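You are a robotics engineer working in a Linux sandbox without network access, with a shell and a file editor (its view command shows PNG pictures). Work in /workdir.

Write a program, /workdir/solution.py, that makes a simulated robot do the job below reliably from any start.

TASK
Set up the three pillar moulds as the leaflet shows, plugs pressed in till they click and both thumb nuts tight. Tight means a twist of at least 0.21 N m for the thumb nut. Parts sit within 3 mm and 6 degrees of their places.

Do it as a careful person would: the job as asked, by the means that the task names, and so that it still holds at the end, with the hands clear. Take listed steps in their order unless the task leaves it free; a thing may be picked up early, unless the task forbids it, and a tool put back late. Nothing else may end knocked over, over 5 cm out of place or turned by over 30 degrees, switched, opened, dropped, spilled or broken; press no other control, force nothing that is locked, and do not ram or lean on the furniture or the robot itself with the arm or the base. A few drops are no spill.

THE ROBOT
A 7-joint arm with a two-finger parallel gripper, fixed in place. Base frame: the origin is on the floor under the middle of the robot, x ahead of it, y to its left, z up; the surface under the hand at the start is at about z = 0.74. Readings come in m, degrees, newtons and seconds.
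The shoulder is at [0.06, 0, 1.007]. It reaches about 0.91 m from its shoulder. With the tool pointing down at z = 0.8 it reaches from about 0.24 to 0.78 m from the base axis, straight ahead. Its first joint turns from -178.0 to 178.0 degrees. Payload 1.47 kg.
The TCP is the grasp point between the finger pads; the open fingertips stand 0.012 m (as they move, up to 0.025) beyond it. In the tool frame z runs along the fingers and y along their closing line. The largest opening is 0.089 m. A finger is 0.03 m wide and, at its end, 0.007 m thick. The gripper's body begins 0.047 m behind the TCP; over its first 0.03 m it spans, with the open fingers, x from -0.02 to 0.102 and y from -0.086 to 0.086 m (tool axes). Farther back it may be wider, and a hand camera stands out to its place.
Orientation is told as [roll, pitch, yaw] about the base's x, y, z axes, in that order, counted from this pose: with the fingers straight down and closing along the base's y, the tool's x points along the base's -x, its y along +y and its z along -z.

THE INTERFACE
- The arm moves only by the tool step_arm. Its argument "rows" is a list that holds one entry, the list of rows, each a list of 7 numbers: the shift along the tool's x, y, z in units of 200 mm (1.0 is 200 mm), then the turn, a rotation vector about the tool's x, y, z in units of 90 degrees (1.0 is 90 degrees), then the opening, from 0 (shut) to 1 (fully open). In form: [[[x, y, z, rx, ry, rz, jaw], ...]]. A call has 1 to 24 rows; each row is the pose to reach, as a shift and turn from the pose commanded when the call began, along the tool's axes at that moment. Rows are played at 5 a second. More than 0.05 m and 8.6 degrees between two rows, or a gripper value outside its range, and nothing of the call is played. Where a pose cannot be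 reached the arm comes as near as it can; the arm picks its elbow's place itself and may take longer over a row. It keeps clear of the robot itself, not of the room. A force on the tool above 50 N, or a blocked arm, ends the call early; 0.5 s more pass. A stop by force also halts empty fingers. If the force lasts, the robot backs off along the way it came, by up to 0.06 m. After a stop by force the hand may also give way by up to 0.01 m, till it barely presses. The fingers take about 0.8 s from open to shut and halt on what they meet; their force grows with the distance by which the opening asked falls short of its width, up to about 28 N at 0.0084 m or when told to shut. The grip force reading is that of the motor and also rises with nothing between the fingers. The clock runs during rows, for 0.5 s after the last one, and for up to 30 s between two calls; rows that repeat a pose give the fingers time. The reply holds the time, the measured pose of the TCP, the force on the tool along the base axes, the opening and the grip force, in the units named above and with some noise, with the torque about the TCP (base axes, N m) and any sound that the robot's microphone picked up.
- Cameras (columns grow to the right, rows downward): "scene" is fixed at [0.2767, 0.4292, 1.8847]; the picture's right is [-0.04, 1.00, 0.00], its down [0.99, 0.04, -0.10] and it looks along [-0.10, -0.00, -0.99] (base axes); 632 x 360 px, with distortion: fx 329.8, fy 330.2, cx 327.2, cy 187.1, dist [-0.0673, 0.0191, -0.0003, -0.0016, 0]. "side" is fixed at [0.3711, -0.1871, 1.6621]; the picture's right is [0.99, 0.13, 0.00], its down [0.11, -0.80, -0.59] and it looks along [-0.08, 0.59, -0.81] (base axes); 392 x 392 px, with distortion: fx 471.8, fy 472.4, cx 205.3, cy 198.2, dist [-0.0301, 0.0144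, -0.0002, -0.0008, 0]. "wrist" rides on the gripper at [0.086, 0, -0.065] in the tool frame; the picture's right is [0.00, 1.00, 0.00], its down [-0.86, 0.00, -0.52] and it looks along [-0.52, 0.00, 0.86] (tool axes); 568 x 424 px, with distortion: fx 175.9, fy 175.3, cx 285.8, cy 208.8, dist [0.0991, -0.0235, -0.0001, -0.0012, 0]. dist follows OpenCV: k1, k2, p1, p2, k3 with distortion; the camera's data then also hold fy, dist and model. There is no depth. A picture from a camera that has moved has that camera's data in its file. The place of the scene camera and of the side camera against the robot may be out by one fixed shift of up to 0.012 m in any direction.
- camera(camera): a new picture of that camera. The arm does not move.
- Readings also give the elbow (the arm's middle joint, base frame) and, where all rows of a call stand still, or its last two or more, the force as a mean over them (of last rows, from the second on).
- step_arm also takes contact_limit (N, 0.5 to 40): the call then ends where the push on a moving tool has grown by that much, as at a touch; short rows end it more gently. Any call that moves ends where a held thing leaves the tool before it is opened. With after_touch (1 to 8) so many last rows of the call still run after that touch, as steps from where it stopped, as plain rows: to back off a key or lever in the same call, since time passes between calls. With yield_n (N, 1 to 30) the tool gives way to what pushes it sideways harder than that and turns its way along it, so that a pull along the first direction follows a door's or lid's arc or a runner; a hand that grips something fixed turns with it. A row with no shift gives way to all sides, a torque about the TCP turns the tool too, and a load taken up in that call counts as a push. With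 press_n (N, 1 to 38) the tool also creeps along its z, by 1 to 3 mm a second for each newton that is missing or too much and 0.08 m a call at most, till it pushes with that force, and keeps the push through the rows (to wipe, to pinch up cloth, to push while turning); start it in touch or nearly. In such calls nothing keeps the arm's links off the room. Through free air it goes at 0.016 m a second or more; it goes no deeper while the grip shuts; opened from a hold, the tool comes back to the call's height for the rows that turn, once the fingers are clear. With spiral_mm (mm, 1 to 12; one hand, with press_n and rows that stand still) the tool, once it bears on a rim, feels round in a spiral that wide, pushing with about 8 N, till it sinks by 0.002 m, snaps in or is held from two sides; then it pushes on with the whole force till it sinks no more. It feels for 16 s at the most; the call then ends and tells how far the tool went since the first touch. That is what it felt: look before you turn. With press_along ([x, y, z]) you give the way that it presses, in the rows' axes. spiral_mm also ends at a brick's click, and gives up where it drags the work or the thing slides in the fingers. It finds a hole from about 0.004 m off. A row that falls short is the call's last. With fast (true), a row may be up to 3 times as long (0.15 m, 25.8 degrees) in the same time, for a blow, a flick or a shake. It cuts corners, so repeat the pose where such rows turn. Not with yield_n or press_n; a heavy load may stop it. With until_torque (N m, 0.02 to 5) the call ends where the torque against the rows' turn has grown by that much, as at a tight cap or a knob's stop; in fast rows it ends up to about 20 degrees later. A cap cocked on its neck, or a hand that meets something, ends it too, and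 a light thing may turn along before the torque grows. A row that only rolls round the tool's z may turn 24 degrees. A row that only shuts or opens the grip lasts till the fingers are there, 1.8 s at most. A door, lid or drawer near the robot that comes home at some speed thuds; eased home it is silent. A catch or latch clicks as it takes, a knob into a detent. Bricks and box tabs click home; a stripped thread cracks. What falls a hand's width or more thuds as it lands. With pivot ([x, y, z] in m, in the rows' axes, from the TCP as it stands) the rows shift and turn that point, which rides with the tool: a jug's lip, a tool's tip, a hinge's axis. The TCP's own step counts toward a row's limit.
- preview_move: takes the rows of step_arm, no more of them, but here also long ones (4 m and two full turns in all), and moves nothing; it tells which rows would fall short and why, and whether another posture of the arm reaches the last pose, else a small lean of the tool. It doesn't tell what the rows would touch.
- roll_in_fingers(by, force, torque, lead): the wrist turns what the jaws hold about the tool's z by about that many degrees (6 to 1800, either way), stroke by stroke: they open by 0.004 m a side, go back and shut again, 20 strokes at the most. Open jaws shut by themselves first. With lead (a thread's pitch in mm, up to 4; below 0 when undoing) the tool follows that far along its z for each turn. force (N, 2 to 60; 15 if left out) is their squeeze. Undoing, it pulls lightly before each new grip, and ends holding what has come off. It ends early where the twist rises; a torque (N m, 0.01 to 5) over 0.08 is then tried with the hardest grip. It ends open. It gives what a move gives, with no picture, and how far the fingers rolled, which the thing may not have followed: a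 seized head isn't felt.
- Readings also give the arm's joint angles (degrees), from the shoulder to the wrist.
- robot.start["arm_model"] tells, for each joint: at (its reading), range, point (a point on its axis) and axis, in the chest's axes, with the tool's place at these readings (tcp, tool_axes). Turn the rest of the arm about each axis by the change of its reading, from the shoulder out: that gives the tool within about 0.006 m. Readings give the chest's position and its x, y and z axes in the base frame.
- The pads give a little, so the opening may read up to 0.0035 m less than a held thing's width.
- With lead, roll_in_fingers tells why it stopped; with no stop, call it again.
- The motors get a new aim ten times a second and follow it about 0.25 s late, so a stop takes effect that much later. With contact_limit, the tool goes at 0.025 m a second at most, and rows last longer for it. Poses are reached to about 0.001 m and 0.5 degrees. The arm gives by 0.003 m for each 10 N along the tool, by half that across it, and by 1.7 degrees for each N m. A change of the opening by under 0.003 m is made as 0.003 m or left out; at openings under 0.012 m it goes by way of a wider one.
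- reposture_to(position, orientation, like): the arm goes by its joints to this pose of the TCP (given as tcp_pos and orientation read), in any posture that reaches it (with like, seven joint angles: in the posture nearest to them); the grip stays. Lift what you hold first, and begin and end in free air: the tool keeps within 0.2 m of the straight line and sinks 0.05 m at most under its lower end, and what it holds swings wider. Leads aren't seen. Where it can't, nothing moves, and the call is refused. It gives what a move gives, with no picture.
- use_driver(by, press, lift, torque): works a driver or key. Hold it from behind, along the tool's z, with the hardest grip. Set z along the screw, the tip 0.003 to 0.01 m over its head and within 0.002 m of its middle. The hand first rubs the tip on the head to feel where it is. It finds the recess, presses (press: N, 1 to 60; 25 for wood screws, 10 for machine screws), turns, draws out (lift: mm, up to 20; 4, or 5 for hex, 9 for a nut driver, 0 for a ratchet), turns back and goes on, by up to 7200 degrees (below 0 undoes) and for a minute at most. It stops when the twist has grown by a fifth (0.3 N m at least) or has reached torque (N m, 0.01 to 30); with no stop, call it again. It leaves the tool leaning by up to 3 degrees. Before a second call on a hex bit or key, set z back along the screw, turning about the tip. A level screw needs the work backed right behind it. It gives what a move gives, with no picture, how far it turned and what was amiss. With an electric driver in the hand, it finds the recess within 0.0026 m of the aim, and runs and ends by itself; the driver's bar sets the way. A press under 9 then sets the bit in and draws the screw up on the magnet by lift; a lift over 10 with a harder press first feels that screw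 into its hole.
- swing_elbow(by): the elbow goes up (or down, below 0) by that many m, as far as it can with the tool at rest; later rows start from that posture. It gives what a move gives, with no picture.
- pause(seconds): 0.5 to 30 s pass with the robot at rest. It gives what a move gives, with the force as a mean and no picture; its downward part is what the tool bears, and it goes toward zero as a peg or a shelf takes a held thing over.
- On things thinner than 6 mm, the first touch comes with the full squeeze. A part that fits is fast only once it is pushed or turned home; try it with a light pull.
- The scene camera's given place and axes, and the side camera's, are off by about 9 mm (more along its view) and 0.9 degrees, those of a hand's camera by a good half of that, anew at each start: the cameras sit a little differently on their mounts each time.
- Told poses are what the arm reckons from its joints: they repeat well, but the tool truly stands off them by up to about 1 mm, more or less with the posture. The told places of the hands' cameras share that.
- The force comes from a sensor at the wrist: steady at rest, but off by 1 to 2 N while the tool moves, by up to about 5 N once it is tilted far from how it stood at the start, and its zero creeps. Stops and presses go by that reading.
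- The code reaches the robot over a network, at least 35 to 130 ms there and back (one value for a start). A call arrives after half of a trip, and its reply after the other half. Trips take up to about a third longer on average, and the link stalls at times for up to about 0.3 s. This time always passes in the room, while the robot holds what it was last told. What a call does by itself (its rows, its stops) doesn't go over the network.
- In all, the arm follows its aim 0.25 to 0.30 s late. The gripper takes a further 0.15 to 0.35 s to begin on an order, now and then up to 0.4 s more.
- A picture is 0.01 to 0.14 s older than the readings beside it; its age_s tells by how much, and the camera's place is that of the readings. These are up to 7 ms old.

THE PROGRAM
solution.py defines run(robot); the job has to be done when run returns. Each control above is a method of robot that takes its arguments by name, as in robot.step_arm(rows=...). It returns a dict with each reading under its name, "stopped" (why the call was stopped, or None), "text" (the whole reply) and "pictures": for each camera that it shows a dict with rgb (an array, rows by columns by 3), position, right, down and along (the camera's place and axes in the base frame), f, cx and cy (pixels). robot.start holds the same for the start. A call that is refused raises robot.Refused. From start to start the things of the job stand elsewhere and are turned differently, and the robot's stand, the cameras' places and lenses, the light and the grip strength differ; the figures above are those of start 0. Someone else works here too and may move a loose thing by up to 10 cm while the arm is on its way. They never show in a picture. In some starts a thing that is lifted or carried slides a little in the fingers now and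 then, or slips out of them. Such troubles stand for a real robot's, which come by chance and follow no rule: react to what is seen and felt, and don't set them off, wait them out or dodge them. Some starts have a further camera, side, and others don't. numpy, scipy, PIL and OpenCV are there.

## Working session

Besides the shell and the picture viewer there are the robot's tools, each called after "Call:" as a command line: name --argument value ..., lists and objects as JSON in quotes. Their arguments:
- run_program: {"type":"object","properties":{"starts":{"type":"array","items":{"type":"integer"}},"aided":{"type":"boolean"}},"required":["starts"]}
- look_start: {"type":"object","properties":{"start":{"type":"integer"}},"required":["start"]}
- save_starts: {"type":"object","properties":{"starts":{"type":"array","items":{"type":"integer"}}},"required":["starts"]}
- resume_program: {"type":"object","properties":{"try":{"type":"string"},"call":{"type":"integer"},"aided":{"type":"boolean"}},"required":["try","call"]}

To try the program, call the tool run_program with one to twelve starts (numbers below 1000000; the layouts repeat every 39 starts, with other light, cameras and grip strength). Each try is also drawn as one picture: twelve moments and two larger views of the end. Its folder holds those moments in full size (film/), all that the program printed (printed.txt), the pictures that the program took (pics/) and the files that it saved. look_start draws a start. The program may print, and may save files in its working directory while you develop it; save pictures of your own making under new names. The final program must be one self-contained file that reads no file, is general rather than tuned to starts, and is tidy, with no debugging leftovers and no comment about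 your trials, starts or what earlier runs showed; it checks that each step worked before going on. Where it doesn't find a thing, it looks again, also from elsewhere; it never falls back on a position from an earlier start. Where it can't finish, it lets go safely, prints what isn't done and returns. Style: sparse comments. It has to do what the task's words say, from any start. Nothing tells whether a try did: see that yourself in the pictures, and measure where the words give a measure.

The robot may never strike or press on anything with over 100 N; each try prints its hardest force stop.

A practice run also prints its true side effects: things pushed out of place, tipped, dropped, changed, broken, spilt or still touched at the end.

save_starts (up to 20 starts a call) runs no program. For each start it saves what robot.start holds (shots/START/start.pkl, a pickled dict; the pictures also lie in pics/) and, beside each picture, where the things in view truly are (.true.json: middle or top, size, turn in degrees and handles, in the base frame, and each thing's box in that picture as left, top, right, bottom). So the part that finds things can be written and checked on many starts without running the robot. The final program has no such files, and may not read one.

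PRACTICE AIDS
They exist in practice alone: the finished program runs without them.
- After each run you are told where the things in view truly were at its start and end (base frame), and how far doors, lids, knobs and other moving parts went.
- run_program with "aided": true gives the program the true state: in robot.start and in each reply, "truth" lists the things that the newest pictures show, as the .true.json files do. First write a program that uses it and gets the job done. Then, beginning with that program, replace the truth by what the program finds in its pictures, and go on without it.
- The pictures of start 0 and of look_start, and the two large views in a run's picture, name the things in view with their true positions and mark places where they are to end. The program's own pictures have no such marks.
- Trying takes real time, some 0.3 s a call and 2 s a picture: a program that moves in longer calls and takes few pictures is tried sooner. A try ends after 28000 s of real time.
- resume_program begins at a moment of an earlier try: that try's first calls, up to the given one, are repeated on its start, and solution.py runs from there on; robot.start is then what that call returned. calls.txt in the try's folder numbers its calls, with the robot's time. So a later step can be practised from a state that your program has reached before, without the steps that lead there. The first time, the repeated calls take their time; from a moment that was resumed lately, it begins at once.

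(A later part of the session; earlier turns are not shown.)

```bash
cd /workdir && cat src/b_view.py src/c_things.py
```

```text
# ---------------------------------------------------------------- pictures

class View:
    """A picture and the place of its camera in the bench frame."""

    def __init__(self, picture):
        self.lens = picture
        self.image = cv2.GaussianBlur(picture["rgb"].astype(np.float32), (0, 0), 0.6) / 200
        self.told_position = np.array(picture["position"]) * 1000
        u, _, vt = np.linalg.svd(np.stack([picture["right"], picture["down"], picture["along"]], 1))
        self.told_axes = u @ vt
        self.free = np.ones(self.image.shape[:2], np.float32)

    def locate(self, frame, mount=np.zeros(6)):
        """mount: how the camera sits off its told place, in mm and mrad."""
        self.position = frame.point(self.told_position + self.told_axes @ mount[:3])
        self.axes = frame.axes(self.told_axes @ Rotation.from_rotvec(mount[3:] / 1000).as_matrix())
        return self

    def project(self, points):
        local = (points - self.position) @ self.axes
        depth = np.maximum(local[..., 2], 1.0)
        x, y = local[..., 0] / depth, local[..., 1] / depth
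        k1, k2, p1, p2, k3 = self.lens["dist"]
        r2 = np.minimum(x * x + y * y, 4.5)
        gain = 1 + r2 * (k1 + r2 * (k2 + r2 * k3))
        column = x * gain + 2 * p1 * x * y + p2 * (r2 + 2 * x * x)
        row = y * gain + p1 * (r2 + 2 * y * y) + 2 * p2 * x * y
        return np.stack([self.lens["f"] * column + self.lens["cx"],
                         self.lens["fy"] * row + self.lens["cy"]], -1) - 0.5

    def sample(self, pixels, image=None):
        image = self.image if image is None else image
        grid = np.clip(pixels, -99, 9999).astype(np.float32).reshape(len(pixels), -1, 2)
        values = cv2.remap(image, grid[..., 0], grid[..., 1], cv2.INTER_LINEAR)
        return values.reshape(pixels.shape[:-1] + image.shape[2:])

    def colours(self, points):
        """The colours at these points, and whether the points are in view."""
        pixels = self.project(points)
        return self.sample(pixels), self.sample(pixels, self.free) > 0.99

    def hide(self, points, margin=3):
        """Marks what lies behind a convex thing as unseen."""
        points = points[(points - self.position) @ self.axes[:, 2] > 12]
        if len(points) > 2:
            hull = cv2.convexHull(np.int32(self.project(points)))
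            cv2.fillConvexPoly(self.free, hull, 0)
            cv2.polylines(self.free, [hull], True, 0, 2 * margin)

    def hide_hand(self, tcp, axes, opening, margin=3):
        for piece in hand_pieces(round(opening))[:9]:
            self.hide(tcp + piece @ axes.T, margin)

    def balance(self):
        """Scales the colours so that the table is white."""
        rgb, seen = self.colours(plane_grid(np.arange(-470, 470, 6), np.arange(-105, 195, 6), 0))
        if seen.sum() > 20:
            rgb = rgb[seen]
            brightness = rgb.mean(1)
            low, high = np.percentile(brightness, [55, 85])
            self.image /= np.median(rgb[(brightness >= low) & (brightness <= high)], axis=0)


def plane_grid(xs, ys, z):
    x, y = np.meshgrid(xs, ys)
    return np.stack([x, y, np.full(x.shape, z)], -1).astype(float)


# An outline is an array of rows: point, tangent, outward direction, tint. The tint weighs the
# colours so that they are higher inside than outside; rows with no tint don't count, and
# shiny ones take an edge of either kind.

DARK = np.array([-1, -1, -1]) / 3
SHINY = -DARK


def circle(centre, radius, tint=DARK, count=32):
    outward = heading(np.arange(count) * 360.0 / count)
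    return np.hstack([centre + radius * outward, np.cross(UP, outward), outward, np.tile(tint, (count, 1))])


def segment(a, b, outward, tint=DARK, count=8):
    a, b = np.array(a, float), np.array(b, float)
    return np.hstack([np.linspace(a, b, count), np.tile([*unit(b - a), *outward, *tint], (count, 1))])


def flanks(eye, low, high, radius, tint=DARK):
    """The two sides of an upright rod, as seen from eye."""
    aside = np.degrees(np.arccos(min(radius / norm((eye - low)[:2]), 1.0)))
    return np.vstack([segment(low + radius * out, high + radius * out, out, tint, int(norm(high - low) / 5) + 2)
                      for out in heading(bearing(eye - low) + np.array([-aside, aside]))])


def only(outline, rows):
    outline[:, 9:] *= np.reshape(rows, (-1, 1))
    return outline


def far_side(eye, outline):
    return only(outline, dot(unit(eye - outline[:, :3]), outline[:, 6:9]) < -0.15)


def silhouette(eye, stack, tints):
    """The outer edge of a stack of cylinders round the z axis, each (radius, bottom, top)."""
    parts = []
    for (radius, low, high), tint in zip(stack, tints):
        parts += [circle(z * UP, radius, tint) for z in (low, high) if radius > 3]
        parts.append(flanks(eye, (low + 2) * UP, (high - 2) * UP, radius, tint))
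    outline = np.vstack(parts)
    rays = outline[:, :3] + 0.3 * outline[:, 6:9] - eye
    for radius, *ends in stack:
        a, b = ((eye + rays * (z - eye[2]) / (rays[:, 2:] + 1e-9))[:, :2] for z in ends)
        nearest = np.clip(dot(a, a - b) / (norm(a - b) ** 2 + 1e-9), 0, 1)
        only(outline, norm(a + nearest[:, None] * (b - a)) > radius)
    return outline


def find_edges(view, outline, reach):
    """The strongest edge across each point of an outline: pixels, normals and contrasts."""
    points, along, outward, tint = np.split(outline, 4, axis=1)
    pixels = view.project(points)
    tangent = unit(view.project(points + 0.1 * along) - pixels)
    normal = tangent[:, ::-1] * [1, -1]
    normal *= np.sign(((view.project(points + 0.1 * outward) - pixels) * normal).sum(1))[:, None]
    steps = np.arange(-reach - 1, reach + 1.01, 0.25)
    rays = pixels[:, None] + steps[:, None] * normal[:, None]
    rgb = sum(view.sample(rays + side * tangent[:, None]) for side in (-0.7, 0, 0.7)) / 3
    profile = (rgb * tint[:, None]).sum(2)
    drop, steps = profile[:, :-6] - profile[:, 6:], steps[3:-3]
    drop = np.where((tint > 0).all(1)[:, None], abs(drop), drop)
    best = drop.argmax(1)
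    inner = np.clip(best, 1, len(steps) - 2)
    before, peak, after = (drop[np.arange(len(points)), inner + k] for k in (-1, 0, 1))
    offset = steps[inner] + 0.125 * np.clip((before - after) / (before - 2 * peak + after - 1e-9), -2, 2)
    usable = tint.any(1) & (view.sample(rays, view.free).min(1) > 0.99)
    return pixels + offset[:, None] * normal, normal, np.where(usable, peak * (best == inner), np.nan)


def fit_outline(views, start, outline, reaches, hold=0.01):
    """Fits the values so that outline(values, view) lies on edges in all the views.

    hold ties them to the start. Returns them and the share of the outline that lies on edges.
    """
    values = np.array(start, float)
    hold = hold * np.ones(len(values))
    for reach in reaches:
        edges = [find_edges(view, outline(values, view), reach) for view in views]

        def misfit(trial):
            return np.concatenate([
                ((view.project(outline(trial, view)[:, :3]) - pixels) * normal).sum(1)[contrast > 0.025]
                for view, (pixels, normal, contrast) in zip(views, edges)])

        error = misfit(values)
        slope = np.stack([(misfit(values + step) - error) / 0.02 for step in 0.02 * np.eye(len(values))], 1)
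        change = np.zeros(len(values))
        for _ in range(8):
            weighted = slope.T / (1 + ((error + slope @ change) / max(0.5, reach / 5)) ** 2)
            change = -np.linalg.solve(weighted @ slope + np.diag(hold ** 2),
                                      weighted @ error + hold ** 2 * (values - start))
        values = values + change
    seen = sum(np.isfinite(contrast).sum() for _, _, contrast in edges)
    return values, (abs(misfit(values)) < 1.2).sum() / max(seen, 12)


# ---------------------------------------------------------------- the base and the camera's mount

BASE_HALF = (130.0, 35.0)
BASE_TOP = 12.0
SOCKET_X = (-66.0, -5.0, 62.0)
SOCKET_BORE = (13.2, 17.2, 21.2)
SOCKET_TOP = 19.0
POST_X = (-112.0, 112.0)
POST_TOP = 128.0
POST_RADIUS = 4.0


def spot_base(views):
    """The dark green base on the white table: how well it shows, and its frame."""
    grid = plane_grid(np.arange(-400, 1000, 4), np.arange(-900, 900, 4), BASE_TOP)
    green = 0
    for view in views:
        rgb, seen = view.locate(Frame(TABLE_Z * UP, 0.0)).colours(grid)
        rgb = cv2.GaussianBlur(rgb, (0, 0), 0.8) + 0.01
        rgb /= cv2.dilate(cv2.blur(rgb, (3, 3)), np.ones((25, 25)))
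        redness, yellowness = chroma(rgb)
        green += seen * ramp(-redness, 0.02, 0.045) * ramp(abs(yellowness), 0.06, 0.04) * ramp(rgb[..., 1], 0.8, 0.7)

    def match(yaw):
        off = beside(plane_grid(*[4 * np.arange(-42, 43)] * 2, 0), (0, 0, yaw, *BASE_HALF, 0, 0))
        plate, border = off < 0, (off > 10) & (off < 30)
        score = smooth(green, plate / plate.sum() - border / border.sum())
        origin = grid[np.unravel_index(score.argmax(), score.shape)] + (TABLE_Z - BASE_TOP) * UP
        return score.max(), Frame(origin, wrap(yaw + 180 * (heading(yaw + 90) @ origin < 0)))

    _, frame = best_fit(map(match, range(0, 180, 10)))
    return best_fit(map(match, frame.yaw + np.arange(-6, 7)))


def plate_outline(eye):
    """The base plate's outer edge as seen from about eye."""
    x, y = BASE_HALF
    parts = []
    for side in (-1, 1):
        z = 0 if eye[1] * side > y else BASE_TOP
        parts.append(segment([4 - x, side * y, z], [x - 4, side * y, z], [0, side, 0], count=40))
        z = 0 if eye[0] * side > x else BASE_TOP
        parts += [segment([side * x, half * 16, z], [side * x, half * (y - 2), z], [side, 0, 0], count=6)
                  for half in (-1, 1)]
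    return np.vstack(parts)


def fittings_outline(view):
    """The sockets' bores and the tops of the posts."""
    parts = [far_side(view.position, circle([x, 0, SOCKET_TOP], bore)) for x, bore in zip(SOCKET_X, SOCKET_BORE)]
    for x in POST_X:
        top = np.array([x, 0, POST_TOP])
        post = np.vstack([flanks(view.position, top - 50 * UP, top - 2 * UP, POST_RADIUS),
                          far_side(view.position, circle(top, POST_RADIUS, count=24))])
        parts.append(only(post, norm((view.position - top)[:2]) > 50))
    return np.vstack(parts)


def calibrate(views, frame):
    """The base's frame, the hand camera's mount and the fit's quality, from views of the base."""
    plates = {view: plate_outline(view.locate(frame).position) for view in views}

    def framed(values):
        return Frame(frame.origin + [values[6], values[7], 0], frame.yaw + values[8] / 10)

    def plate(values, view):
        return plates[view.locate(framed(values), values[:6])]

    def whole(values, view):
        return np.vstack([plate(values, view), fittings_outline(view)])

    values, _ = fit_outline(views, np.zeros(9), plate, (20, 14, 9, 6, 4))
    values, share = fit_outline(views, values, whole, (3, 2, 2))
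    return framed(values), values[:6], share


# ---------------------------------------------------------------- the things on the table

COLOURS = ("yellow", "red", "blue")
TAN = np.array([0, 0, -1.0])
TINTS = np.array([[0, 1.0, -1.0], [1.0, -1.0, 0], [-1.0, 0, 1.0]])
PLUG_FOOT, PLUG_FLANGE, PLUG_HOLE, PLUG_HEIGHT = 8.2, 13.3, 15.5, 24.3
TUBE_HEIGHT, TUBE_WALL = 80.0, 2.7
BAR_HEIGHT, BAR_TOP = 14.0, 119.0
NUT_COLLAR, NUT_RADIUS, NUT_HEIGHT = 4.0, 13.6, 15.2
PIN_LENGTH, PIN_HEAD, PIN_RADIUS, PIN_FOOT = 117.0, 19.0, 7.5, 8.0
BLOCK_HEIGHT = 40.0
BOXES = {"bar": (125.0, 9.0), "block": (65.0, 25.0)}      # half length, half width
LEAFLET_HALF, LEAFLET_HEIGHT, LEAFLET_LEAN = 210.0, 300.0, 0.17
RESTS = {"plug": (113, 53, 180, 0), "tube": (90, 65, 0), "nut": (90, 180, 0), "pin": (86.5, 78, 95, 104)}


@dataclass(eq=False)
class Part:
    kind: str
    size: int = 0
    at: np.ndarray = None       # the middle of its foot
    yaw: float = 0.0
    lean: float = 0.0           # how far it is tipped over, with its foot towards yaw
    seated: bool = False

    def __str__(self):
        which = {"plug": COLOURS, "tube": ("slim", "medium", "wide")}.get(self.kind)
        return f"{which[self.size]} {self.kind}" if which else self.kind

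    @property
    def stack(self):
        """Its shape as cylinders (radius, bottom, top), from the foot up."""
        more = 4.0 * self.size
        return {"plug": [(12.7 + more, 0, PLUG_FOOT), (18.8 + more, PLUG_FOOT, PLUG_FLANGE),
                         (14.1 + more, PLUG_FLANGE, PLUG_HEIGHT)],
                "tube": [(18 + more, 0, TUBE_HEIGHT)],
                "bar": [(BOXES["bar"][1], 0, BAR_HEIGHT)],
                "block": [(BOXES["block"][1], 0, BLOCK_HEIGHT)],
                "nut": [(7.5, 0, NUT_COLLAR), (NUT_RADIUS, NUT_COLLAR, NUT_HEIGHT)],
                "pin": [(1.3, 0, PIN_LENGTH - PIN_HEAD), (PIN_RADIUS, PIN_LENGTH - PIN_HEAD, PIN_LENGTH)]}[self.kind]

    @property
    def tipped(self):
        return abs(self.lean) > 30

    @property
    def round(self):
        """Whether it looks the same from all sides."""
        return self.kind not in BOXES and self.lean % 180 == 0

    @property
    def radius(self):
        return max(self.stack)[0]

    @property
    def height(self):
        return self.stack[-1][2]

    @property
    def width(self):
        """How wide it is in the fingers."""
        return 2 * (self.radius if self.tipped else self.stack[-1][0])

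    @property
    def axes(self):
        return tool_axes([0, 0, 0, self.yaw, self.lean]) * [1, -1, -1]

    @property
    def waist(self):
        """The middle of its widest piece."""
        return self.at + np.mean(max(self.stack)[1:]) * self.axes[:, 2]

    @property
    def points(self):
        if self.kind in BOXES:
            ends = np.outer(BOXES[self.kind], [-1, 1]).ravel()
            return self.at + block_points((*ends, 0), (*ends, self.height), 8) @ self.axes.T
        rings = [radius * heading(np.arange(0, 360, 30.0)) + z * UP
                 for radius, low, high in self.stack for z in np.linspace(low, high, int((high - low) / 25) + 2)]
        return self.at + np.vstack(rings) @ self.axes.T

    @property
    def prism(self):
        """The room it takes: x, y, yaw, half length, half width, rounding, top."""
        if not self.lean:
            extent = (*BOXES[self.kind], 0) if self.kind in BOXES else (0, 0, self.radius)
            return (*self.at[:2], self.yaw, *extent, self.at[2] + self.height)
        points = self.points @ spin(self.yaw)
        low, high = points.min(0), points.max(0)
        return (*(spin(self.yaw) @ (low + high) / 2)[:2], self.yaw, *(high - low)[:2] / 2, 0, high[2])

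    @property
    def top(self):
        return self.prism[6]

    def placed(self, waist, yaw, lean):
        part = replace(self, at=np.zeros(3), yaw=yaw, lean=lean)
        return replace(part, at=waist - part.waist)

    def resting(self, place, yaw, lean, floor=0.0):
        """The part on a level floor, with its waist over that place."""
        part = self.placed(place, yaw, lean)
        return replace(part, at=part.at + (floor - part.points[:, 2].min()) * UP)

    def outline(self, view):
        axes, tipped = self.axes, self.tipped
        eye, top = (view.position - self.at) @ axes, self.height * UP

        def bores(radius, count):
            return [only(circle(z * UP, radius, count=count), facing > 20)
                    for z, facing in ((0, -eye[2]), (self.height, eye[2] - self.height))]

        if self.kind == "bar":
            lines = ([circle(top + [x, 0, 0], 8.7, tint, 16) for x, tint in zip(SOCKET_X, TINTS)]
                     + [circle(top + [x, 0, 0], 4.6, DARK, 16) for x in POST_X])
        elif self.kind == "tube":
            outside = silhouette(eye, self.stack, [SHINY if tipped else DARK])
            lines = bores(self.radius - TUBE_WALL, 48) + [only(outside, tipped | (outside[:, 2] == self.height))]
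        elif self.kind == "pin":
            lines = [silhouette(eye, self.stack, [SHINY * (tipped or self.at[2] > BAR_TOP), DARK])]
        elif self.kind == "nut":
            lines = [silhouette(eye, self.stack, [TINTS[0]] * 2)] + bores(3.9, 24)
        else:
            hole = circle(PLUG_HOLE * UP, 2.0, count=20)
            lines = [silhouette(eye, self.stack, [TINTS[self.size]] * 3), only(hole, unit(eye)[2] > 0.6)]
        outline = np.vstack(lines)
        outline[:, :9] = (outline[:, :9].reshape(-1, 3) @ axes.T).reshape(-1, 9)
        outline[:, :3] += self.at
        return outline


def beside(points, prism):
    """How far points are from an upright prism, seen from above."""
    x, y, yaw, length, width, rounding, _ = prism
    flat = abs((points[..., :2] - [x, y]) @ spin(yaw)[:2, :2]) - [length, width]
    return norm(np.maximum(flat, 0)) + np.minimum(flat.max(-1), 0) - rounding


@dataclass
class Leaflet:
    at: np.ndarray              # the middle of its front foot edge
    yaw: float

    def face(self, xs, zs):
        x, z = np.meshgrid(xs, zs)
        return self.at + np.stack([x, z * LEAFLET_LEAN, z], -1) @ spin(self.yaw).T

    def local(self, points):
        """Along its foot, in front of its leaning face, and up."""
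        x, y, z = np.moveaxis((points - self.at) @ spin(self.yaw), -1, 0)
        return x, (z * LEAFLET_LEAN - y) / np.hypot(1, LEAFLET_LEAN), z

    def distance(self, points):
        x, ahead, z = self.local(points)
        gaps = np.stack([ahead, abs(x) - LEAFLET_HALF, z - LEAFLET_HEIGHT], -1)
        return norm(np.maximum(gaps, 0)) + np.minimum(gaps.max(-1), 0)

    def covers(self, eye, points):
        (eye_x, near, _), (x, far, _) = self.local(eye), self.local(points)
        across = eye_x + (x - eye_x) * near / np.maximum(near - far, 1e-6)
        return (far < 4) & (np.minimum(abs(across), abs(x)) < LEAFLET_HALF + 2)


def find_leaflet(views):
    """Its face is the plane on which the views agree; its sides show against the tan wall."""
    def agreement(guess):
        face = Leaflet(np.array([0, guess[0], 0]), guess[1]).face(np.arange(-120, 121, 3), np.arange(15, 200, 3))
        prints = []
        for view in near:
            rgb, seen = view.colours(face)
            grey = np.log(rgb.mean(-1) + 0.1)
            detail = np.clip(grey - cv2.GaussianBlur(grey, (0, 0), 4), -0.15, 0.15)
            prints.append(detail * cv2.erode(np.float32(seen), np.ones((5, 5))))
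        return (sum(prints) ** 2 - sum(one ** 2 for one in prints)).sum()

    near = [view for view in views if abs(view.position[0]) < 200]
    y, yaw = max(itertools.product(range(50, 170, 5), range(-15, 16, 3)), key=agreement)
    y, yaw = max(itertools.product(range(y - 4, y + 5), range(yaw - 2, yaw + 3)), key=agreement)
    leaflet = Leaflet(np.array([0.0, y, 0.0]), yaw)
    xs = np.arange(-450, 451)
    face = leaflet.face(xs, np.arange(130, 230, 3))
    step = np.r_[np.ones(25), -np.ones(25)]
    score = np.zeros(len(xs))
    for view in views:
        rgb, seen = view.colours(face)
        tan = ramp(chroma(rgb)[1], 0.02, 0.08)
        score += (smooth(tan, step[None]) * (smooth(seen, abs(step)[None]) > 49.5)).sum(0)
    width = int(2 * LEAFLET_HALF)
    middle = xs[np.argmax(score[:-width] - score[width:])] + LEAFLET_HALF
    return Leaflet(leaflet.at + middle * heading(yaw), yaw)


def find_table(views, leaflet):
    """The white table's left, right, front and back edges; the wall rises from the last."""
    def outline(values, view):
        left, right, front, back = values
        edges = np.vstack([segment([left, -90, 0], [left, 180, 0], [1, 0, 0], count=16),
                           segment([right, -90, 0], [right, 180, 0], [-1, 0, 0], TAN, 16),
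                           segment([-460, front, 0], [460, front, 0], [0, 1, 0], count=40),
                           segment([-460, back, 0], [460, back, 0], [0, -1, 0], TAN, 60)])
        return only(edges, ~leaflet.covers(view.position, edges[:, :3]))

    left, right, front, back = fit_outline(views, [-485, 485, -115, 205], outline, (20, 10, 4, 2))[0]
    return np.array([min(left, -right), max(right, -left), front, back])


def chroma(rgb):
    """Red against green, and green against blue."""
    total = rgb.sum(-1) + 0.05
    return (rgb[..., 0] - rgb[..., 1]) / total, (rgb[..., 1] - rgb[..., 2]) / total


def ramp(value, low, high):
    return np.clip((value - low) / (high - low), 0, 1)


def looks(colour, rgb):
    """How much each pixel has this colour, from 0 to 1."""
    redness, yellowness = chroma(rgb)
    if colour == "yellow":
        return ramp(yellowness, 0.11, 0.16) * ramp(yellowness - redness, 0.0, 0.05)
    if colour == "brass":
        return np.maximum(looks("yellow", rgb), ramp(rgb.mean(-1), 1.03, 1.13))
    if colour == "red":
        return ramp(redness - yellowness, 0.08, 0.16)
    if colour == "blue":
        return ramp(-yellowness, 0.06, 0.11)
    return ramp(rgb.mean(-1), 0.6, 0.45) * ramp(abs(redness), 0.07, 0.045) * ramp(abs(yellowness + 0.01), 0.09, 0.06)


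def ring_kernel(inner, outer, step):
    half = int(outer / step) + 1
    offsets = plane_grid(*[step * np.arange(-half, half + 1)] * 2, 0)
    weight = ramp(norm(offsets), inner - step / 2, inner + step / 2) * ramp(norm(offsets), outer + step / 2, outer - step / 2)
    return np.float32(weight / weight.sum()), np.float32(unit(offsets))


def smooth(image, kernel):
    return cv2.filter2D(np.float32(image), -1, kernel, borderType=cv2.BORDER_CONSTANT)


def blob(colour, radius, gap):
    """Scores a patch of one colour with other colours round it."""
    def score(rgb, seen, step):
        mask = looks(colour, rgb) * seen
        disc, ring = ring_kernel(-9, radius - 1, step)[0], ring_kernel(radius + gap, radius + gap + 5, step)[0]
        support = smooth(seen, disc)
        return smooth(mask, disc) / (support + 0.01) - smooth(mask, ring) / (smooth(seen, ring) + 0.01), support
    return score


def rim(radius):
    """Scores a grey ring that is darker inside."""
    def score(rgb, seen, step):
        grey = np.log(rgb.mean(-1) + 0.1)
        slope = np.stack([cv2.Sobel(grey, -1, *order) / 8 / step for order in ((1, 0), (0, 1))], -1)
        slope *= (seen / np.hypot(norm(slope), 0.03))[..., None]
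        ring, outward = ring_kernel(radius - TUBE_WALL - 1, radius - TUBE_WALL + 0.5, step)
        rise = sum(smooth(slope[..., k], ring * outward[..., k]) for k in (0, 1))
        redness, yellowness = chroma(rgb)
        tinted = np.maximum(ramp(abs(redness), 0.03, 0.06), ramp(abs(yellowness), 0.05, 0.1)) * seen
        support = smooth(seen, ring)
        return (rise - smooth(tinted, ring_kernel(radius - TUBE_WALL + 0.5, radius - 0.5, step)[0])) / (support + 0.01), support
    return score


def streak(part):
    """Scores the long edges and highlights of a lying tube, with its ends."""
    def score(rgb, seen, step):
        grey = np.log(rgb.mean(-1) + 0.1)
        slope = np.stack([cv2.Sobel(grey, -1, *order) / 8 / step for order in ((1, 0), (0, 1))], -1)
        slope *= (cv2.erode(np.float32(seen), np.ones((3, 3))) / np.hypot(norm(slope), 0.015))[..., None]
        along, over = abs(np.moveaxis(slope @ spin(part.yaw)[:2, :2], -1, 0))
        x, y = abs(np.moveaxis(plane_grid(*[step * np.arange(-28, 29)] * 2, 0) @ spin(part.yaw)[:, :2], -1, 0))
        body, ends, beyond = (np.float32(zone / zone.sum()) for zone in (
            (x < 35) & (y < part.radius + 3), (abs(x - 40) < 4) & (y < part.radius - 3), (abs(x - 50) < 4) & (y < part.radius)))
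        stripes = over - along
        return smooth(stripes, body) + (smooth(along, ends) - smooth(np.maximum(stripes, 0), beyond)) / 2, smooth(seen, body)
    return score


def score_map(views, leaflet, grid, score):
    """A score over a level grid, averaged over the views; steep ones count most."""
    total = weights = np.zeros(grid.shape[:2])
    for view in views:
        rgb, seen = view.colours(grid)
        value, support = score(rgb, seen & ~leaflet.covers(view.position, grid), grid[0, 1, 0] - grid[0, 0, 0])
        weight = ramp(support, 0.5, 0.9) * unit(view.position - grid)[..., 2] ** 4
        total, weights = total + weight * value, weights + weight
    return total / (weights + 0.02)


def around(place, reach):
    return np.add.outer(place[:2], [-reach, reach]).ravel()


def spot(part, views, leaflet, area, others=()):
    """The likeliest place of a part within (x0, x1, y0, y1), apart from the others: score, part."""
    def grid_at(z, step=2.0, margin=32):
        return plane_grid(np.arange(area[0] - margin, area[1] + margin, step),
                          np.arange(area[2] - margin, area[3] + margin, step), part.at[2] + z)

    if part.kind == "bar":
        grid = grid_at(BAR_HEIGHT, margin=90)
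        yellow, score, blue = (score_map(views, leaflet, grid, blob(colour, 8, 3)) for colour in COLOURS)
    else:
        grid, scorer = {
            "plug": lambda: (grid_at(PLUG_FLANGE), blob(COLOURS[part.size], part.radius, 4)),
            "tube": lambda: (grid_at(TUBE_HEIGHT, 1.0), rim(part.radius)),
            "nut": lambda: (grid_at(NUT_HEIGHT - 5), blob("brass", NUT_RADIUS, 2)),
            "pin": lambda: (grid_at(PIN_LENGTH - PIN_HEAD / 2), blob("black", PIN_RADIUS, 6)),
        }[part.kind]()
        score = score_map(views, leaflet, grid, scorer)
    x, y = grid[..., 0], grid[..., 1]
    score[(x < area[0]) | (x > area[1]) | (y < area[2]) | (y > area[3])] = -1
    for other in others:
        score[beside(grid, other.prism) < part.radius - 4] = -1
    if part.kind != "bar":
        best = np.unravel_index(score.argmax(), score.shape)
        return score[best], replace(part, at=np.array([x[best], y[best], part.at[2]]))

    cells = np.column_stack(np.unravel_index(np.argsort(-score, axis=None)[:60], score.shape))
    yaws = np.arange(-180, 180, 1.0)
    total = score[tuple(cells.T)][:, None]
    for marks, offset in ((yellow, SOCKET_X[0]), (blue, SOCKET_X[2])):
        there = np.float32(cells[:, None, ::-1] + heading(yaws)[:, :2] * (offset - SOCKET_X[1]) / 2)
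        total = total + cv2.remap(np.float32(marks), there[..., 0], there[..., 1], cv2.INTER_LINEAR)
    cell, turn = np.unravel_index(total.argmax(), total.shape)
    at = grid[tuple(cells[cell])] - SOCKET_X[1] * heading(yaws[turn]) - BAR_HEIGHT * UP
    return total.max() / 3, replace(part, at=at, yaw=yaws[turn])


def spot_tipped(part, views, leaflet, area, others):
    """The likeliest place of a part that may lie any way up, apart from these prisms."""
    grid = plane_grid(np.arange(area[0] - 60, area[1] + 60, 2.0), np.arange(area[2] - 60, area[3] + 60, 2.0), part.radius)
    if part.kind == "tube":
        scorers = [streak(replace(part, yaw=yaw)) for yaw in range(0, 180, 15)]
    else:
        colour = {"plug": COLOURS[part.size], "nut": "brass", "pin": "black"}[part.kind]
        scorers = [blob(colour, min(0.8 * part.radius + 1, 14), part.radius - 2)]
    score = np.max([score_map(views, leaflet, grid, scorer) for scorer in scorers], 0)
    x, y = grid[..., 0], grid[..., 1]
    score[(x < area[0]) | (x > area[1]) | (y < area[2]) | (y > area[3])] = -1
    for prism in others:
        score[beside(grid, prism) < 4] = -1
    return grid[np.unravel_index(score.argmax(), score.shape)]


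def best_fit(fits):
    return max(fits, key=lambda fit: fit[0])


def recognise(part, place, floor, views):
    """How a part rests near that place: share, part."""
    fits = []
    for lean in RESTS[part.kind]:
        yaws = range(0, 360, 15 if part.kind in ("pin", "tube") else 30) if lean % 180 else [0]
        share, seen = best_fit(measure(part.resting(place, yaw, lean, floor), views, reaches=(14, 8, 5, 3, 2)) for yaw in yaws)
        free_share, free = measure(seen, views, np.eye(3), tipping=lean % 180 > 0)
        fits += [(share + 0.1 * (lean == 0), seen), (free_share - 0.12 + 0.1 * (lean == 0), free)]
    return best_fit(fits)


def measure(part, views, directions=np.eye(3)[:2], reaches=(5, 3, 2), tipping=False):
    """Turns the part and shifts it along these directions till its outline fits the nearest views: share, part."""
    views = [view for view in views if view.colours(part.points)[1].mean() > 0.2]
    views = sorted(views, key=lambda view: norm(view.position - part.at))[:3]
    if not views:
        return 0.0, part

    def moved(values):
        return part.placed(part.waist + values[2:] @ directions,
                           part.yaw + (not part.round) * values[0], part.lean + tipping * values[1])

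    values, share = fit_outline(views, np.zeros(len(directions) + 2),
                                lambda values, view: moved(values).outline(view), reaches, 0.05)
    return share, moved(values)
```

```bash
cd /workdir && cat src/d_plan.py
```

```text
# ---------------------------------------------------------------- planning

STEPS = ("plug", "tube", "bar", "nut", "pin")
SEAT_Z = {"plug": 12.0, "tube": 25.0, "bar": BAR_TOP - BAR_HEIGHT, "nut": POST_TOP, "pin": 21.0}
GRIP_Z = {"plug": 15.0, "tube": 50.0, "bar": 3.0, "nut": 4.0, "pin": 101.0}
STEEPEST_FIT = {"plug": 0, "tube": 20, "bar": 20, "nut": 0, "pin": 65}
WOBBLES = {"plug": (0, 12, -12, 24, -24), "nut": (0, 10, -10, 18, -18)}     # leans from which a part drops onto its foot
TILTS = range(-40, 61, 5)
YAWS = np.arange(-180.0, 180.0, 5.0)
PLAY = 12.0
WALL_GAP = 6.0
PASSING = 12.0
HEADROOM, EMPTY_Z = 20.0, 150.0


@dataclass
class Grasp:
    turn: float                 # the hand's yaw and tilt against the part's
    tilt: float
    offset: np.ndarray          # the part's waist in the tool frame

    def pose(self, part, yaw=None):
        """The hand's pose with the part between the shut fingers, and turned to yaw if one is given."""
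        tilt = wrap(self.tilt + part.lean * np.cos(np.radians(self.turn)))
        if part.kind == "tube":
            tilt = wrap(2 * tilt) / 2
        pose = np.stack(np.broadcast_arrays(0.0, 0.0, 0.0, (part.yaw if yaw is None else yaw) + self.turn, tilt), -1)
        pose[..., :3] = part.waist - tool_axes(pose) @ self.offset
        return pose

    def holding(self, part, pose):
        """The part as it is held with the hand at pose."""
        return part.placed(pose[:3] + tool_axes(pose) @ self.offset, pose[3] - self.turn,
                           (pose[4] - self.tilt) * np.cos(np.radians(self.turn)))


def grasp_of(part, turn=0, tilt=0, along=0):
    """With the hand at this tilt; along is how far from its middle the bar is held."""
    axes, tip = tool_axes([0, 0, 0, part.yaw + turn, tilt]), tip_reach(part.width)
    slant = wrap(tilt - part.lean * np.cos(np.radians(turn)))
    if part.tipped:
        depth, rise = min(part.waist[2] - 2, 9), abs(axes[2, 0])
        inside = min(depth / (2 * rise + 1e-6), 15.5)
        return Grasp(turn, slant, np.array([np.sign(tilt) * (inside - 15.5), 0, tip - (depth - inside * rise) / -axes[2, 2]]))
    off_middle = -np.clip(0.3 * tilt, -10, 10)
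    corner = (15.5 - abs(off_middle)) * abs(axes[2, 0])
    crossing = part.at + along * heading(part.yaw) + (GRIP_Z[part.kind] + corner) * UP
    return Grasp(turn, slant, [off_middle, 0, tip] + (part.waist - crossing) @ axes)


@dataclass
class Move:
    cost: float
    part: Part
    yaw: float                  # the side from which a round part is taken
    grasp: Grasp
    goal: Part


def cheapest(moves):
    return min(filter(None, moves), key=lambda move: move.cost, default=None)


def prism_distance(points, prism):
    side, above = beside(points, prism), points[..., 2] - prism[6]
    return np.hypot(np.maximum(side, 0), np.maximum(above, 0)) + np.minimum(np.maximum(side, above), 0)


@functools.lru_cache(None)
def hand_points(opening):
    return np.vstack(hand_pieces(opening))


def tip_height(poses, opening):
    tilt = np.radians(poses[..., 4])
    return poses[..., 2] - tip_reach(opening) * np.cos(tilt) - 15.5 * abs(np.sin(tilt))


def sloped(poses):
    """The poses raised so that they climb and sink in ramps."""
    poses = np.array(poses)
    apart = abs(np.subtract.outer(*[np.arange(len(poses))] * 2))
    poses[:, 2] = (poses[:, 2] - 32 * np.maximum(apart - 1, 0)).max(1)
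    return poses


def hovering(pose, part):
    """The pose raised till the fingertips are just over the part."""
    return raised(pose, part.top + 25 - tip_height(pose, part.width))


@dataclass
class Bench:
    """What stands where, and how the hand can get at it."""
    arm: Arm
    leaflet: Leaflet
    edges: np.ndarray
    parts: list = field(default_factory=list)
    failed: list = field(default_factory=list)      # hand poses at which a part could not be taken

    def loose(self, kind=None):
        return [part for part in self.parts if not part.seated and kind in (None, part.kind)]

    def without(self, *parts):
        return replace(self, parts=[part for part in self.parts if part not in parts])

    def plus(self, *parts):
        return replace(self, parts=self.parts + list(parts))

    def solids(self):
        fixed = [(0, 0, 0, *BASE_HALF, 0, BASE_TOP), (0, 0, 0, 146, 11, 0, 8)]
        fixed += [(x, 0, 0, 0, 0, bore + 4, SOCKET_TOP) for x, bore in zip(SOCKET_X, SOCKET_BORE)]
        fixed += [(x, 0, 0, 0, 0, POST_RADIUS, POST_TOP) for x in POST_X]
        fixed += [(edge + side * 270, 0, 0, 130, 300, 0, 130) for edge, side in zip(self.edges[:2], (-1, 1))]
        return fixed + [part.prism for part in self.parts]

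    def floor(self, place):
        return BASE_TOP * (beside(place, self.solids()[0]) < 0)

    def gap(self, points, enough=25.0):
        """The least distance from these points to anything but the table top."""
        least = min(enough, self.edges[3] + WALL_GAP - points[:, 1].max(), self.leaflet.distance(points).min())
        low, high = points.min(0), points.max(0)
        for shape in self.solids():
            reach = np.hypot(*shape[3:5]) + shape[5] + least
            if low[2] < shape[6] + least and (low[:2] - reach < shape[:2]).all() and (high[:2] + reach > shape[:2]).all():
                near = points[points[:, 2] < shape[6] + max(least, 1)]
                least = min(least, prism_distance(near, shape).min(initial=least))
        return least

    def clearance(self, pose, opening, load=None):
        """The room round the hand, the forearm and a load given in the tool frame."""
        hand = hand_points(round(opening))
        points = pose[:3] + (hand if load is None else np.vstack([hand, load])) @ tool_axes(pose).T
        least = min(self.gap(points), points[:len(hand)][hand[:, 2] < -20, 2].min() - 3)
        if abs(pose[4]) > 22 and least > 0:
            arm = self.arm.posture(pose)
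            links = np.vstack([np.linspace(arm.head, arm.wrist, 4), np.linspace(arm.wrist, arm.elbow, 12)])
            least = min(least, self.gap(links, 85) - 60)
        return least

    def above(self, poses, part):
        """The poses raised till the part is clear of all that stands on the table."""
        top = max([POST_TOP] + [other.top for other in self.parts])
        return poses + [0, 0, max(top + 20 - part.points[:, 2].min(), 20), 0, 0]

    def ranked(self, part, poses, costs):
        """The poses that leave room to hold the part and are within reach, cheapest first: cost, index."""
        costs = costs + self.arm.posture([poses, self.above(poses, part)]).strain.max(0)
        for pose in self.failed:
            costs = costs + 25 * ((norm(poses[:, :3] - pose[:3]) < 20) & (abs(wrap(poses[:, 3] - pose[3])) < 40))
        queue = sorted((cost, False, k) for k, cost in enumerate(costs) if np.isfinite(cost))
        while queue:
            cost, checked, k = heapq.heappop(queue)
            if checked:
                yield cost, k
                continue
            room = self.clearance(poses[k], part.width + PLAY)
            if room > 2.5:
                heapq.heappush(queue, (cost + 0.2 * max(0, 14 - room) ** 2, True, k))

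    def grasps(self, part, steepest=180, reach=100):
        """The ways to take a part, cheapest first and one for each slant in the fingers; reach limits a bar's along."""
        others = self.without(part)
        yaws = YAWS if part.round else np.array([part.yaw])
        alongs = range(-reach, reach + 1, 20) if part.kind == "bar" else [0]
        options = [(grasp_of(part, turn, tilt, along), 0.5 * abs(tilt) + 0.15 * abs(along))
                   for turn in ((0,) if part.round else (0, 180)) for tilt in TILTS for along in alongs]
        options = [(grasp, cost) for grasp, cost in options if abs(grasp.tilt) <= steepest]
        if not options:
            return
        poses = np.vstack([grasp.pose(part, yaws) for grasp, _ in options])
        slants = set()
        for cost, k in others.ranked(part, poses, np.repeat([cost for _, cost in options], len(yaws))):
            grasp = options[k // len(yaws)][0]
            if (grasp.turn, grasp.tilt) not in slants:
                slants.add((grasp.turn, grasp.tilt))
                yield Move(cost, part, yaws[k % len(yaws)], grasp, None)

    def can_take(self, part):
        return next(self.grasps(part), None) is not None

    def seat(self, part):
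        """The part as it is to stand just after it has been put in."""
        x = {"bar": 0.0}.get(part.kind, SOCKET_X[part.size])
        if part.kind in ("nut", "pin"):
            taken = [other.at[0] for other in self.parts if other.seated and other.kind == part.kind]
            x = next(x for x in (POST_X if part.kind == "nut" else SOCKET_X) if all(abs(x - used) > 20 for used in taken))
        return replace(part, at=np.array([x, 0.0, SEAT_Z[part.kind]]), yaw=0.0, lean=0.0, seated=True)

    def before(self, kind):
        """The bench once all the steps before this one are done."""
        bench = self
        for part in self.loose():
            if STEPS.index(part.kind) < STEPS.index(kind):
                bench = bench.without(part).plus(bench.seat(part))
        return bench

    def stroke(self, nut):
        """The hand's first and last yaw in the widest free clockwise turn of a nut on its post."""
        bench = replace(self, parts=[])
        nut = replace(nut, at=np.array([*nut.at[:2], BAR_TOP]))
        yaws = bearing(nut.at - self.arm.shoulder) + np.arange(160, -161, -10)
        free = [bench.clearance(pose, nut.width + PLAY + 4) > 6 for pose in grasp_of(nut).pose(nut, yaws)]
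        turns = [(yaws[a], yaws[b]) for a in range(len(yaws)) for b in range(a, min(a + 18, len(yaws))) if all(free[a:b + 1])]
        return max(turns, key=lambda turn: turn[0] - turn[1] - 0.01 * abs(sum(turn) - 2 * yaws[16]), default=(yaws[16],) * 2)

    def fitting(self, part):
        """The cheapest move from where a part stands straight to its seat."""
        if part.tipped and (part.kind != "pin" or abs(part.lean) != RESTS["pin"][0]):
            return None
        goal, best = self.seat(part), None
        under = {"tube": "plug", "bar": "tube", "nut": "bar", "pin": "bar"}.get(part.kind)
        others = self.without(part, *[other for other in self.parts if other.seated and other.kind == under])
        yaws = np.zeros(1) if part.kind == "bar" else np.array(self.stroke(goal)[:1]) if part.kind == "nut" else YAWS
        for move in self.grasps(part, STEEPEST_FIT[part.kind], 40):
            if best and move.cost >= best.cost:
                break
            for cost, k in itertools.islice(others.ranked(goal, move.grasp.pose(goal, yaws), 0), 1):
                cost += move.cost + 0.5 * abs(move.grasp.tilt) * (not part.tipped)
                best = cheapest([best, replace(move, cost=cost, goal=replace(goal, yaw=yaws[k]))])
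        return best

    def parking(self, part, leans):
        """The cheapest move that leaves a part at one of these leans where the next one is easy."""
        others = self.without(part)
        then = others.before(part.kind)
        left, right, front, back = self.edges
        spots = plane_grid(np.arange(left + 60, right - 59, 25), np.arange(front + 55, back - 70, 20), 0).reshape(-1, 3)
        room = np.min([beside(spots, prism) for prism in others.solids()] + [self.leaflet.distance(spots)], 0) - part.radius
        spots, costs = spots[room > 15], (0.3 * np.maximum(0, 90 - room) + 0.03 * norm(spots - part.at) + 0.1 * abs(spots[:, 1]))[room > 15]
        for move in self.grasps(part):
            shapes = [part.resting(np.zeros(3), 0, lean) for lean in leans]
            shapes = [shape for shape in shapes if TILTS[0] - 10 <= move.grasp.pose(shape)[4] <= TILTS[-1]]
            options = list(itertools.product(shapes, YAWS[::3]))
            if not options:
                continue
            poses = np.array([move.grasp.pose(shape, yaw) for shape, yaw in options])
            drops = np.maximum(0, -tip_height(poses, part.width))
            poses[:, 2] += drops
            wobbles = np.array([0 if shape.tipped else abs(shape.lean) / 2 for shape, _ in options])
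            poses = (poses[:, None] + np.pad(spots, ((0, 0), (0, 2)))).reshape(-1, 5)
            tried = []
            for cost, k in others.ranked(part, poses, np.add.outer(drops + wobbles, costs).ravel()):
                (shape, yaw), spot = options[k // len(spots)], spots[k % len(spots)]
                if any(norm(spot - old) < 60 and (shape.round or abs(wrap(yaw - old_yaw)) < 40) for old, old_yaw in tried):
                    continue
                goal = part.resting(spot, yaw, shape.lean)
                x, y, _ = goal.points.T
                if others.gap(goal.points * [1, 1, 0]) < 15 or y.min() < front + 25 or abs(x).max() > right - 15:
                    continue
                settled = goal if goal.tipped else part.resting(spot, yaw, 0)
                if then.plus(settled).easy(settled) and others.passable(replace(move, goal=goal)):
                    return replace(move, goal=goal)
                tried.append((spot, yaw))
                if len(tried) > 8:
                    break
        return None

    def passable(self, move):
        start = move.grasp.pose(move.part, move.yaw)
        load = (move.part.points - start[:3]) @ tool_axes(start)
        with contextlib.suppress(Trouble):
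            return self.route(start, raised(move.grasp.pose(move.goal), HEADROOM), move.part.width, load)

    def easy(self, part):
        """Whether a part can be fitted, or else stood up, from where it is."""
        if part.tipped and part.kind != "pin":
            return self.parking(part, WOBBLES.get(part.kind, [0])) is not None
        move = self.fitting(part)
        return move is not None and move.cost < (80 if part.tipped else 45)

    def clearing(self, part):
        """The cheapest move that makes a part easier to take."""
        move = None
        if part.kind != "pin":
            move = self.parking(part, WOBBLES.get(part.kind, [0]) if part.tipped else [0])
        if not move and (part.tipped or part.kind == "pin"):
            move = self.parking(part, [RESTS[part.kind][0], -RESTS[part.kind][0]][:1 + part.round])
        return move

    def next_move(self):
        kind = next(kind for kind in STEPS if self.loose(kind))
        movable = [part for part in self.loose() if part.kind != "pin" or part.tipped]
        for part in movable:
            if part.kind != kind and abs(part.at[0]) < 300 and not self.before(part.kind).can_take(part):
                move = self.clearing(part)
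                if move:
                    return move
        move = cheapest(map(self.fitting, self.loose(kind)))
        if not move or move.cost > (80 if move.part.tipped else 45):
            detours = filter(None, (self.clearing(part) for part in movable if part.kind == kind))
            move = cheapest([move] + [replace(detour, cost=detour.cost + 45) for detour in detours])
        if move:
            return move
        for part in sorted(self.loose(), key=lambda part: (part not in movable, min(norm(part.at - other.at) for other in self.loose(kind)))):
            freed = self.without(part)
            if any(freed.fitting(other) or freed.clearing(other) for other in freed.loose(kind)):
                move = self.clearing(part)
                if move:
                    return move
        raise Trouble(f"the hand finds no room to take and fit a {kind}")

    def lifted(self, pose, opening, load):
        """The pose raised till the hand and its load pass over everything. Loads are carried low."""
        points = hand_points(round(opening))[::3]
        points = pose[:3] + (points if load is None else np.vstack([points, load])) @ tool_axes(pose).T
        lift = max(0, (EMPTY_Z if load is None else HEADROOM) - points[:, 2].min())
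        for prism in self.solids():
            low = points[points[:, 2] < prism[6] + HEADROOM - lift]
            if len(low) and beside(pose, prism) < 300:
                lift = max(lift, prism[6] + HEADROOM - low[beside(low, prism) < PASSING, 2].min(initial=np.inf))
        return raised(pose, lift)

    def route(self, start, goal, opening, load=None):
        """Poses from start to a place at or over goal, clear of everything."""
        def room(pose):
            return min(self.clearance(pose, opening, load), self.arm.posture(pose).leeway + 8)

        def steps(a, b):
            return self.arm.line(nodes[a], nodes[b], 36 if load is None else 24)

        def hazard(pose, course):
            """A load is best carried low, and neither near the table's front edge nor towards it."""
            if load is None:
                return 0
            top = pose[2] + (load @ tool_axes(pose)[2]).max()
            return (pose[2] - z) / 10 + np.clip((self.edges[2] + 45 - pose[1] - top * min(course[1], 0)) / 4, 0, 12)

        @functools.lru_cache(None)
        def leg(a, b):
            poses = []
            for pose in steps(a, b):
                poses.append(self.lifted(pose, opening, load))
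                if room(poses[-1]) < needed:
                    return np.inf, []
            return sum(1 + hazard(pose, unit(nodes[b][:2] - nodes[a][:2])) for pose in sloped(poses)) + 1, poses

        z = min(start[2], goal[2])
        ends = [np.array([*end[:2], z, *end[3:]]) for end in (start, goal)]
        first, last = (self.lifted(np.array(end), opening, load) for end in (start, goal))
        needed = min(PASSING - 4, room(first) - 1, room(last) - 1)
        hubs = [np.array([x, y, z, end[3], tilt]) for end in ends for y in (-15.0, -44.0, -62.0)
                for x in (end[0], 0.6 * end[0] + 0.4 * self.arm.shoulder[0])
                for tilt in {round(end[4]), round(end[4]) if load is not None else 0}]
        hubs += [self.arm.home] * (load is None)
        nodes = ends + [hub for hub in hubs if self.arm.posture(hub).leeway > 0]
        queue, reached = [(0, 0, [0])], set()
        while queue:
            _, checked, path = heapq.heappop(queue)
            if path[-1] in reached:
                continue
            cost = sum(leg(a, b)[0] for a, b in zip(path, path[1:]))
            if not checked:
                if np.isfinite(cost):
                    heapq.heappush(queue, (cost + (path[-1] != 1) * len(steps(path[-1], 1)), 1, path))
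            elif path[-1] == 1:
                poses = np.array([first] + [pose for a, b in zip(path, path[1:]) for pose in leg(a, b)[1]])
                poses[-1, 2] = max(poses[-1, 2], last[2])
                poses = sloped(poses)
                return [*self.arm.line(start, poses[0], 30), *poses]
            else:
                reached.add(path[-1])
                for k in set(range(len(nodes))) - reached:
                    rest = len(steps(path[-1], k)) + (k != 1) * len(steps(k, 1))
                    heapq.heappush(queue, (cost + rest, 0, path + [k]))
        raise Trouble("there is no clear way for the hand")
```

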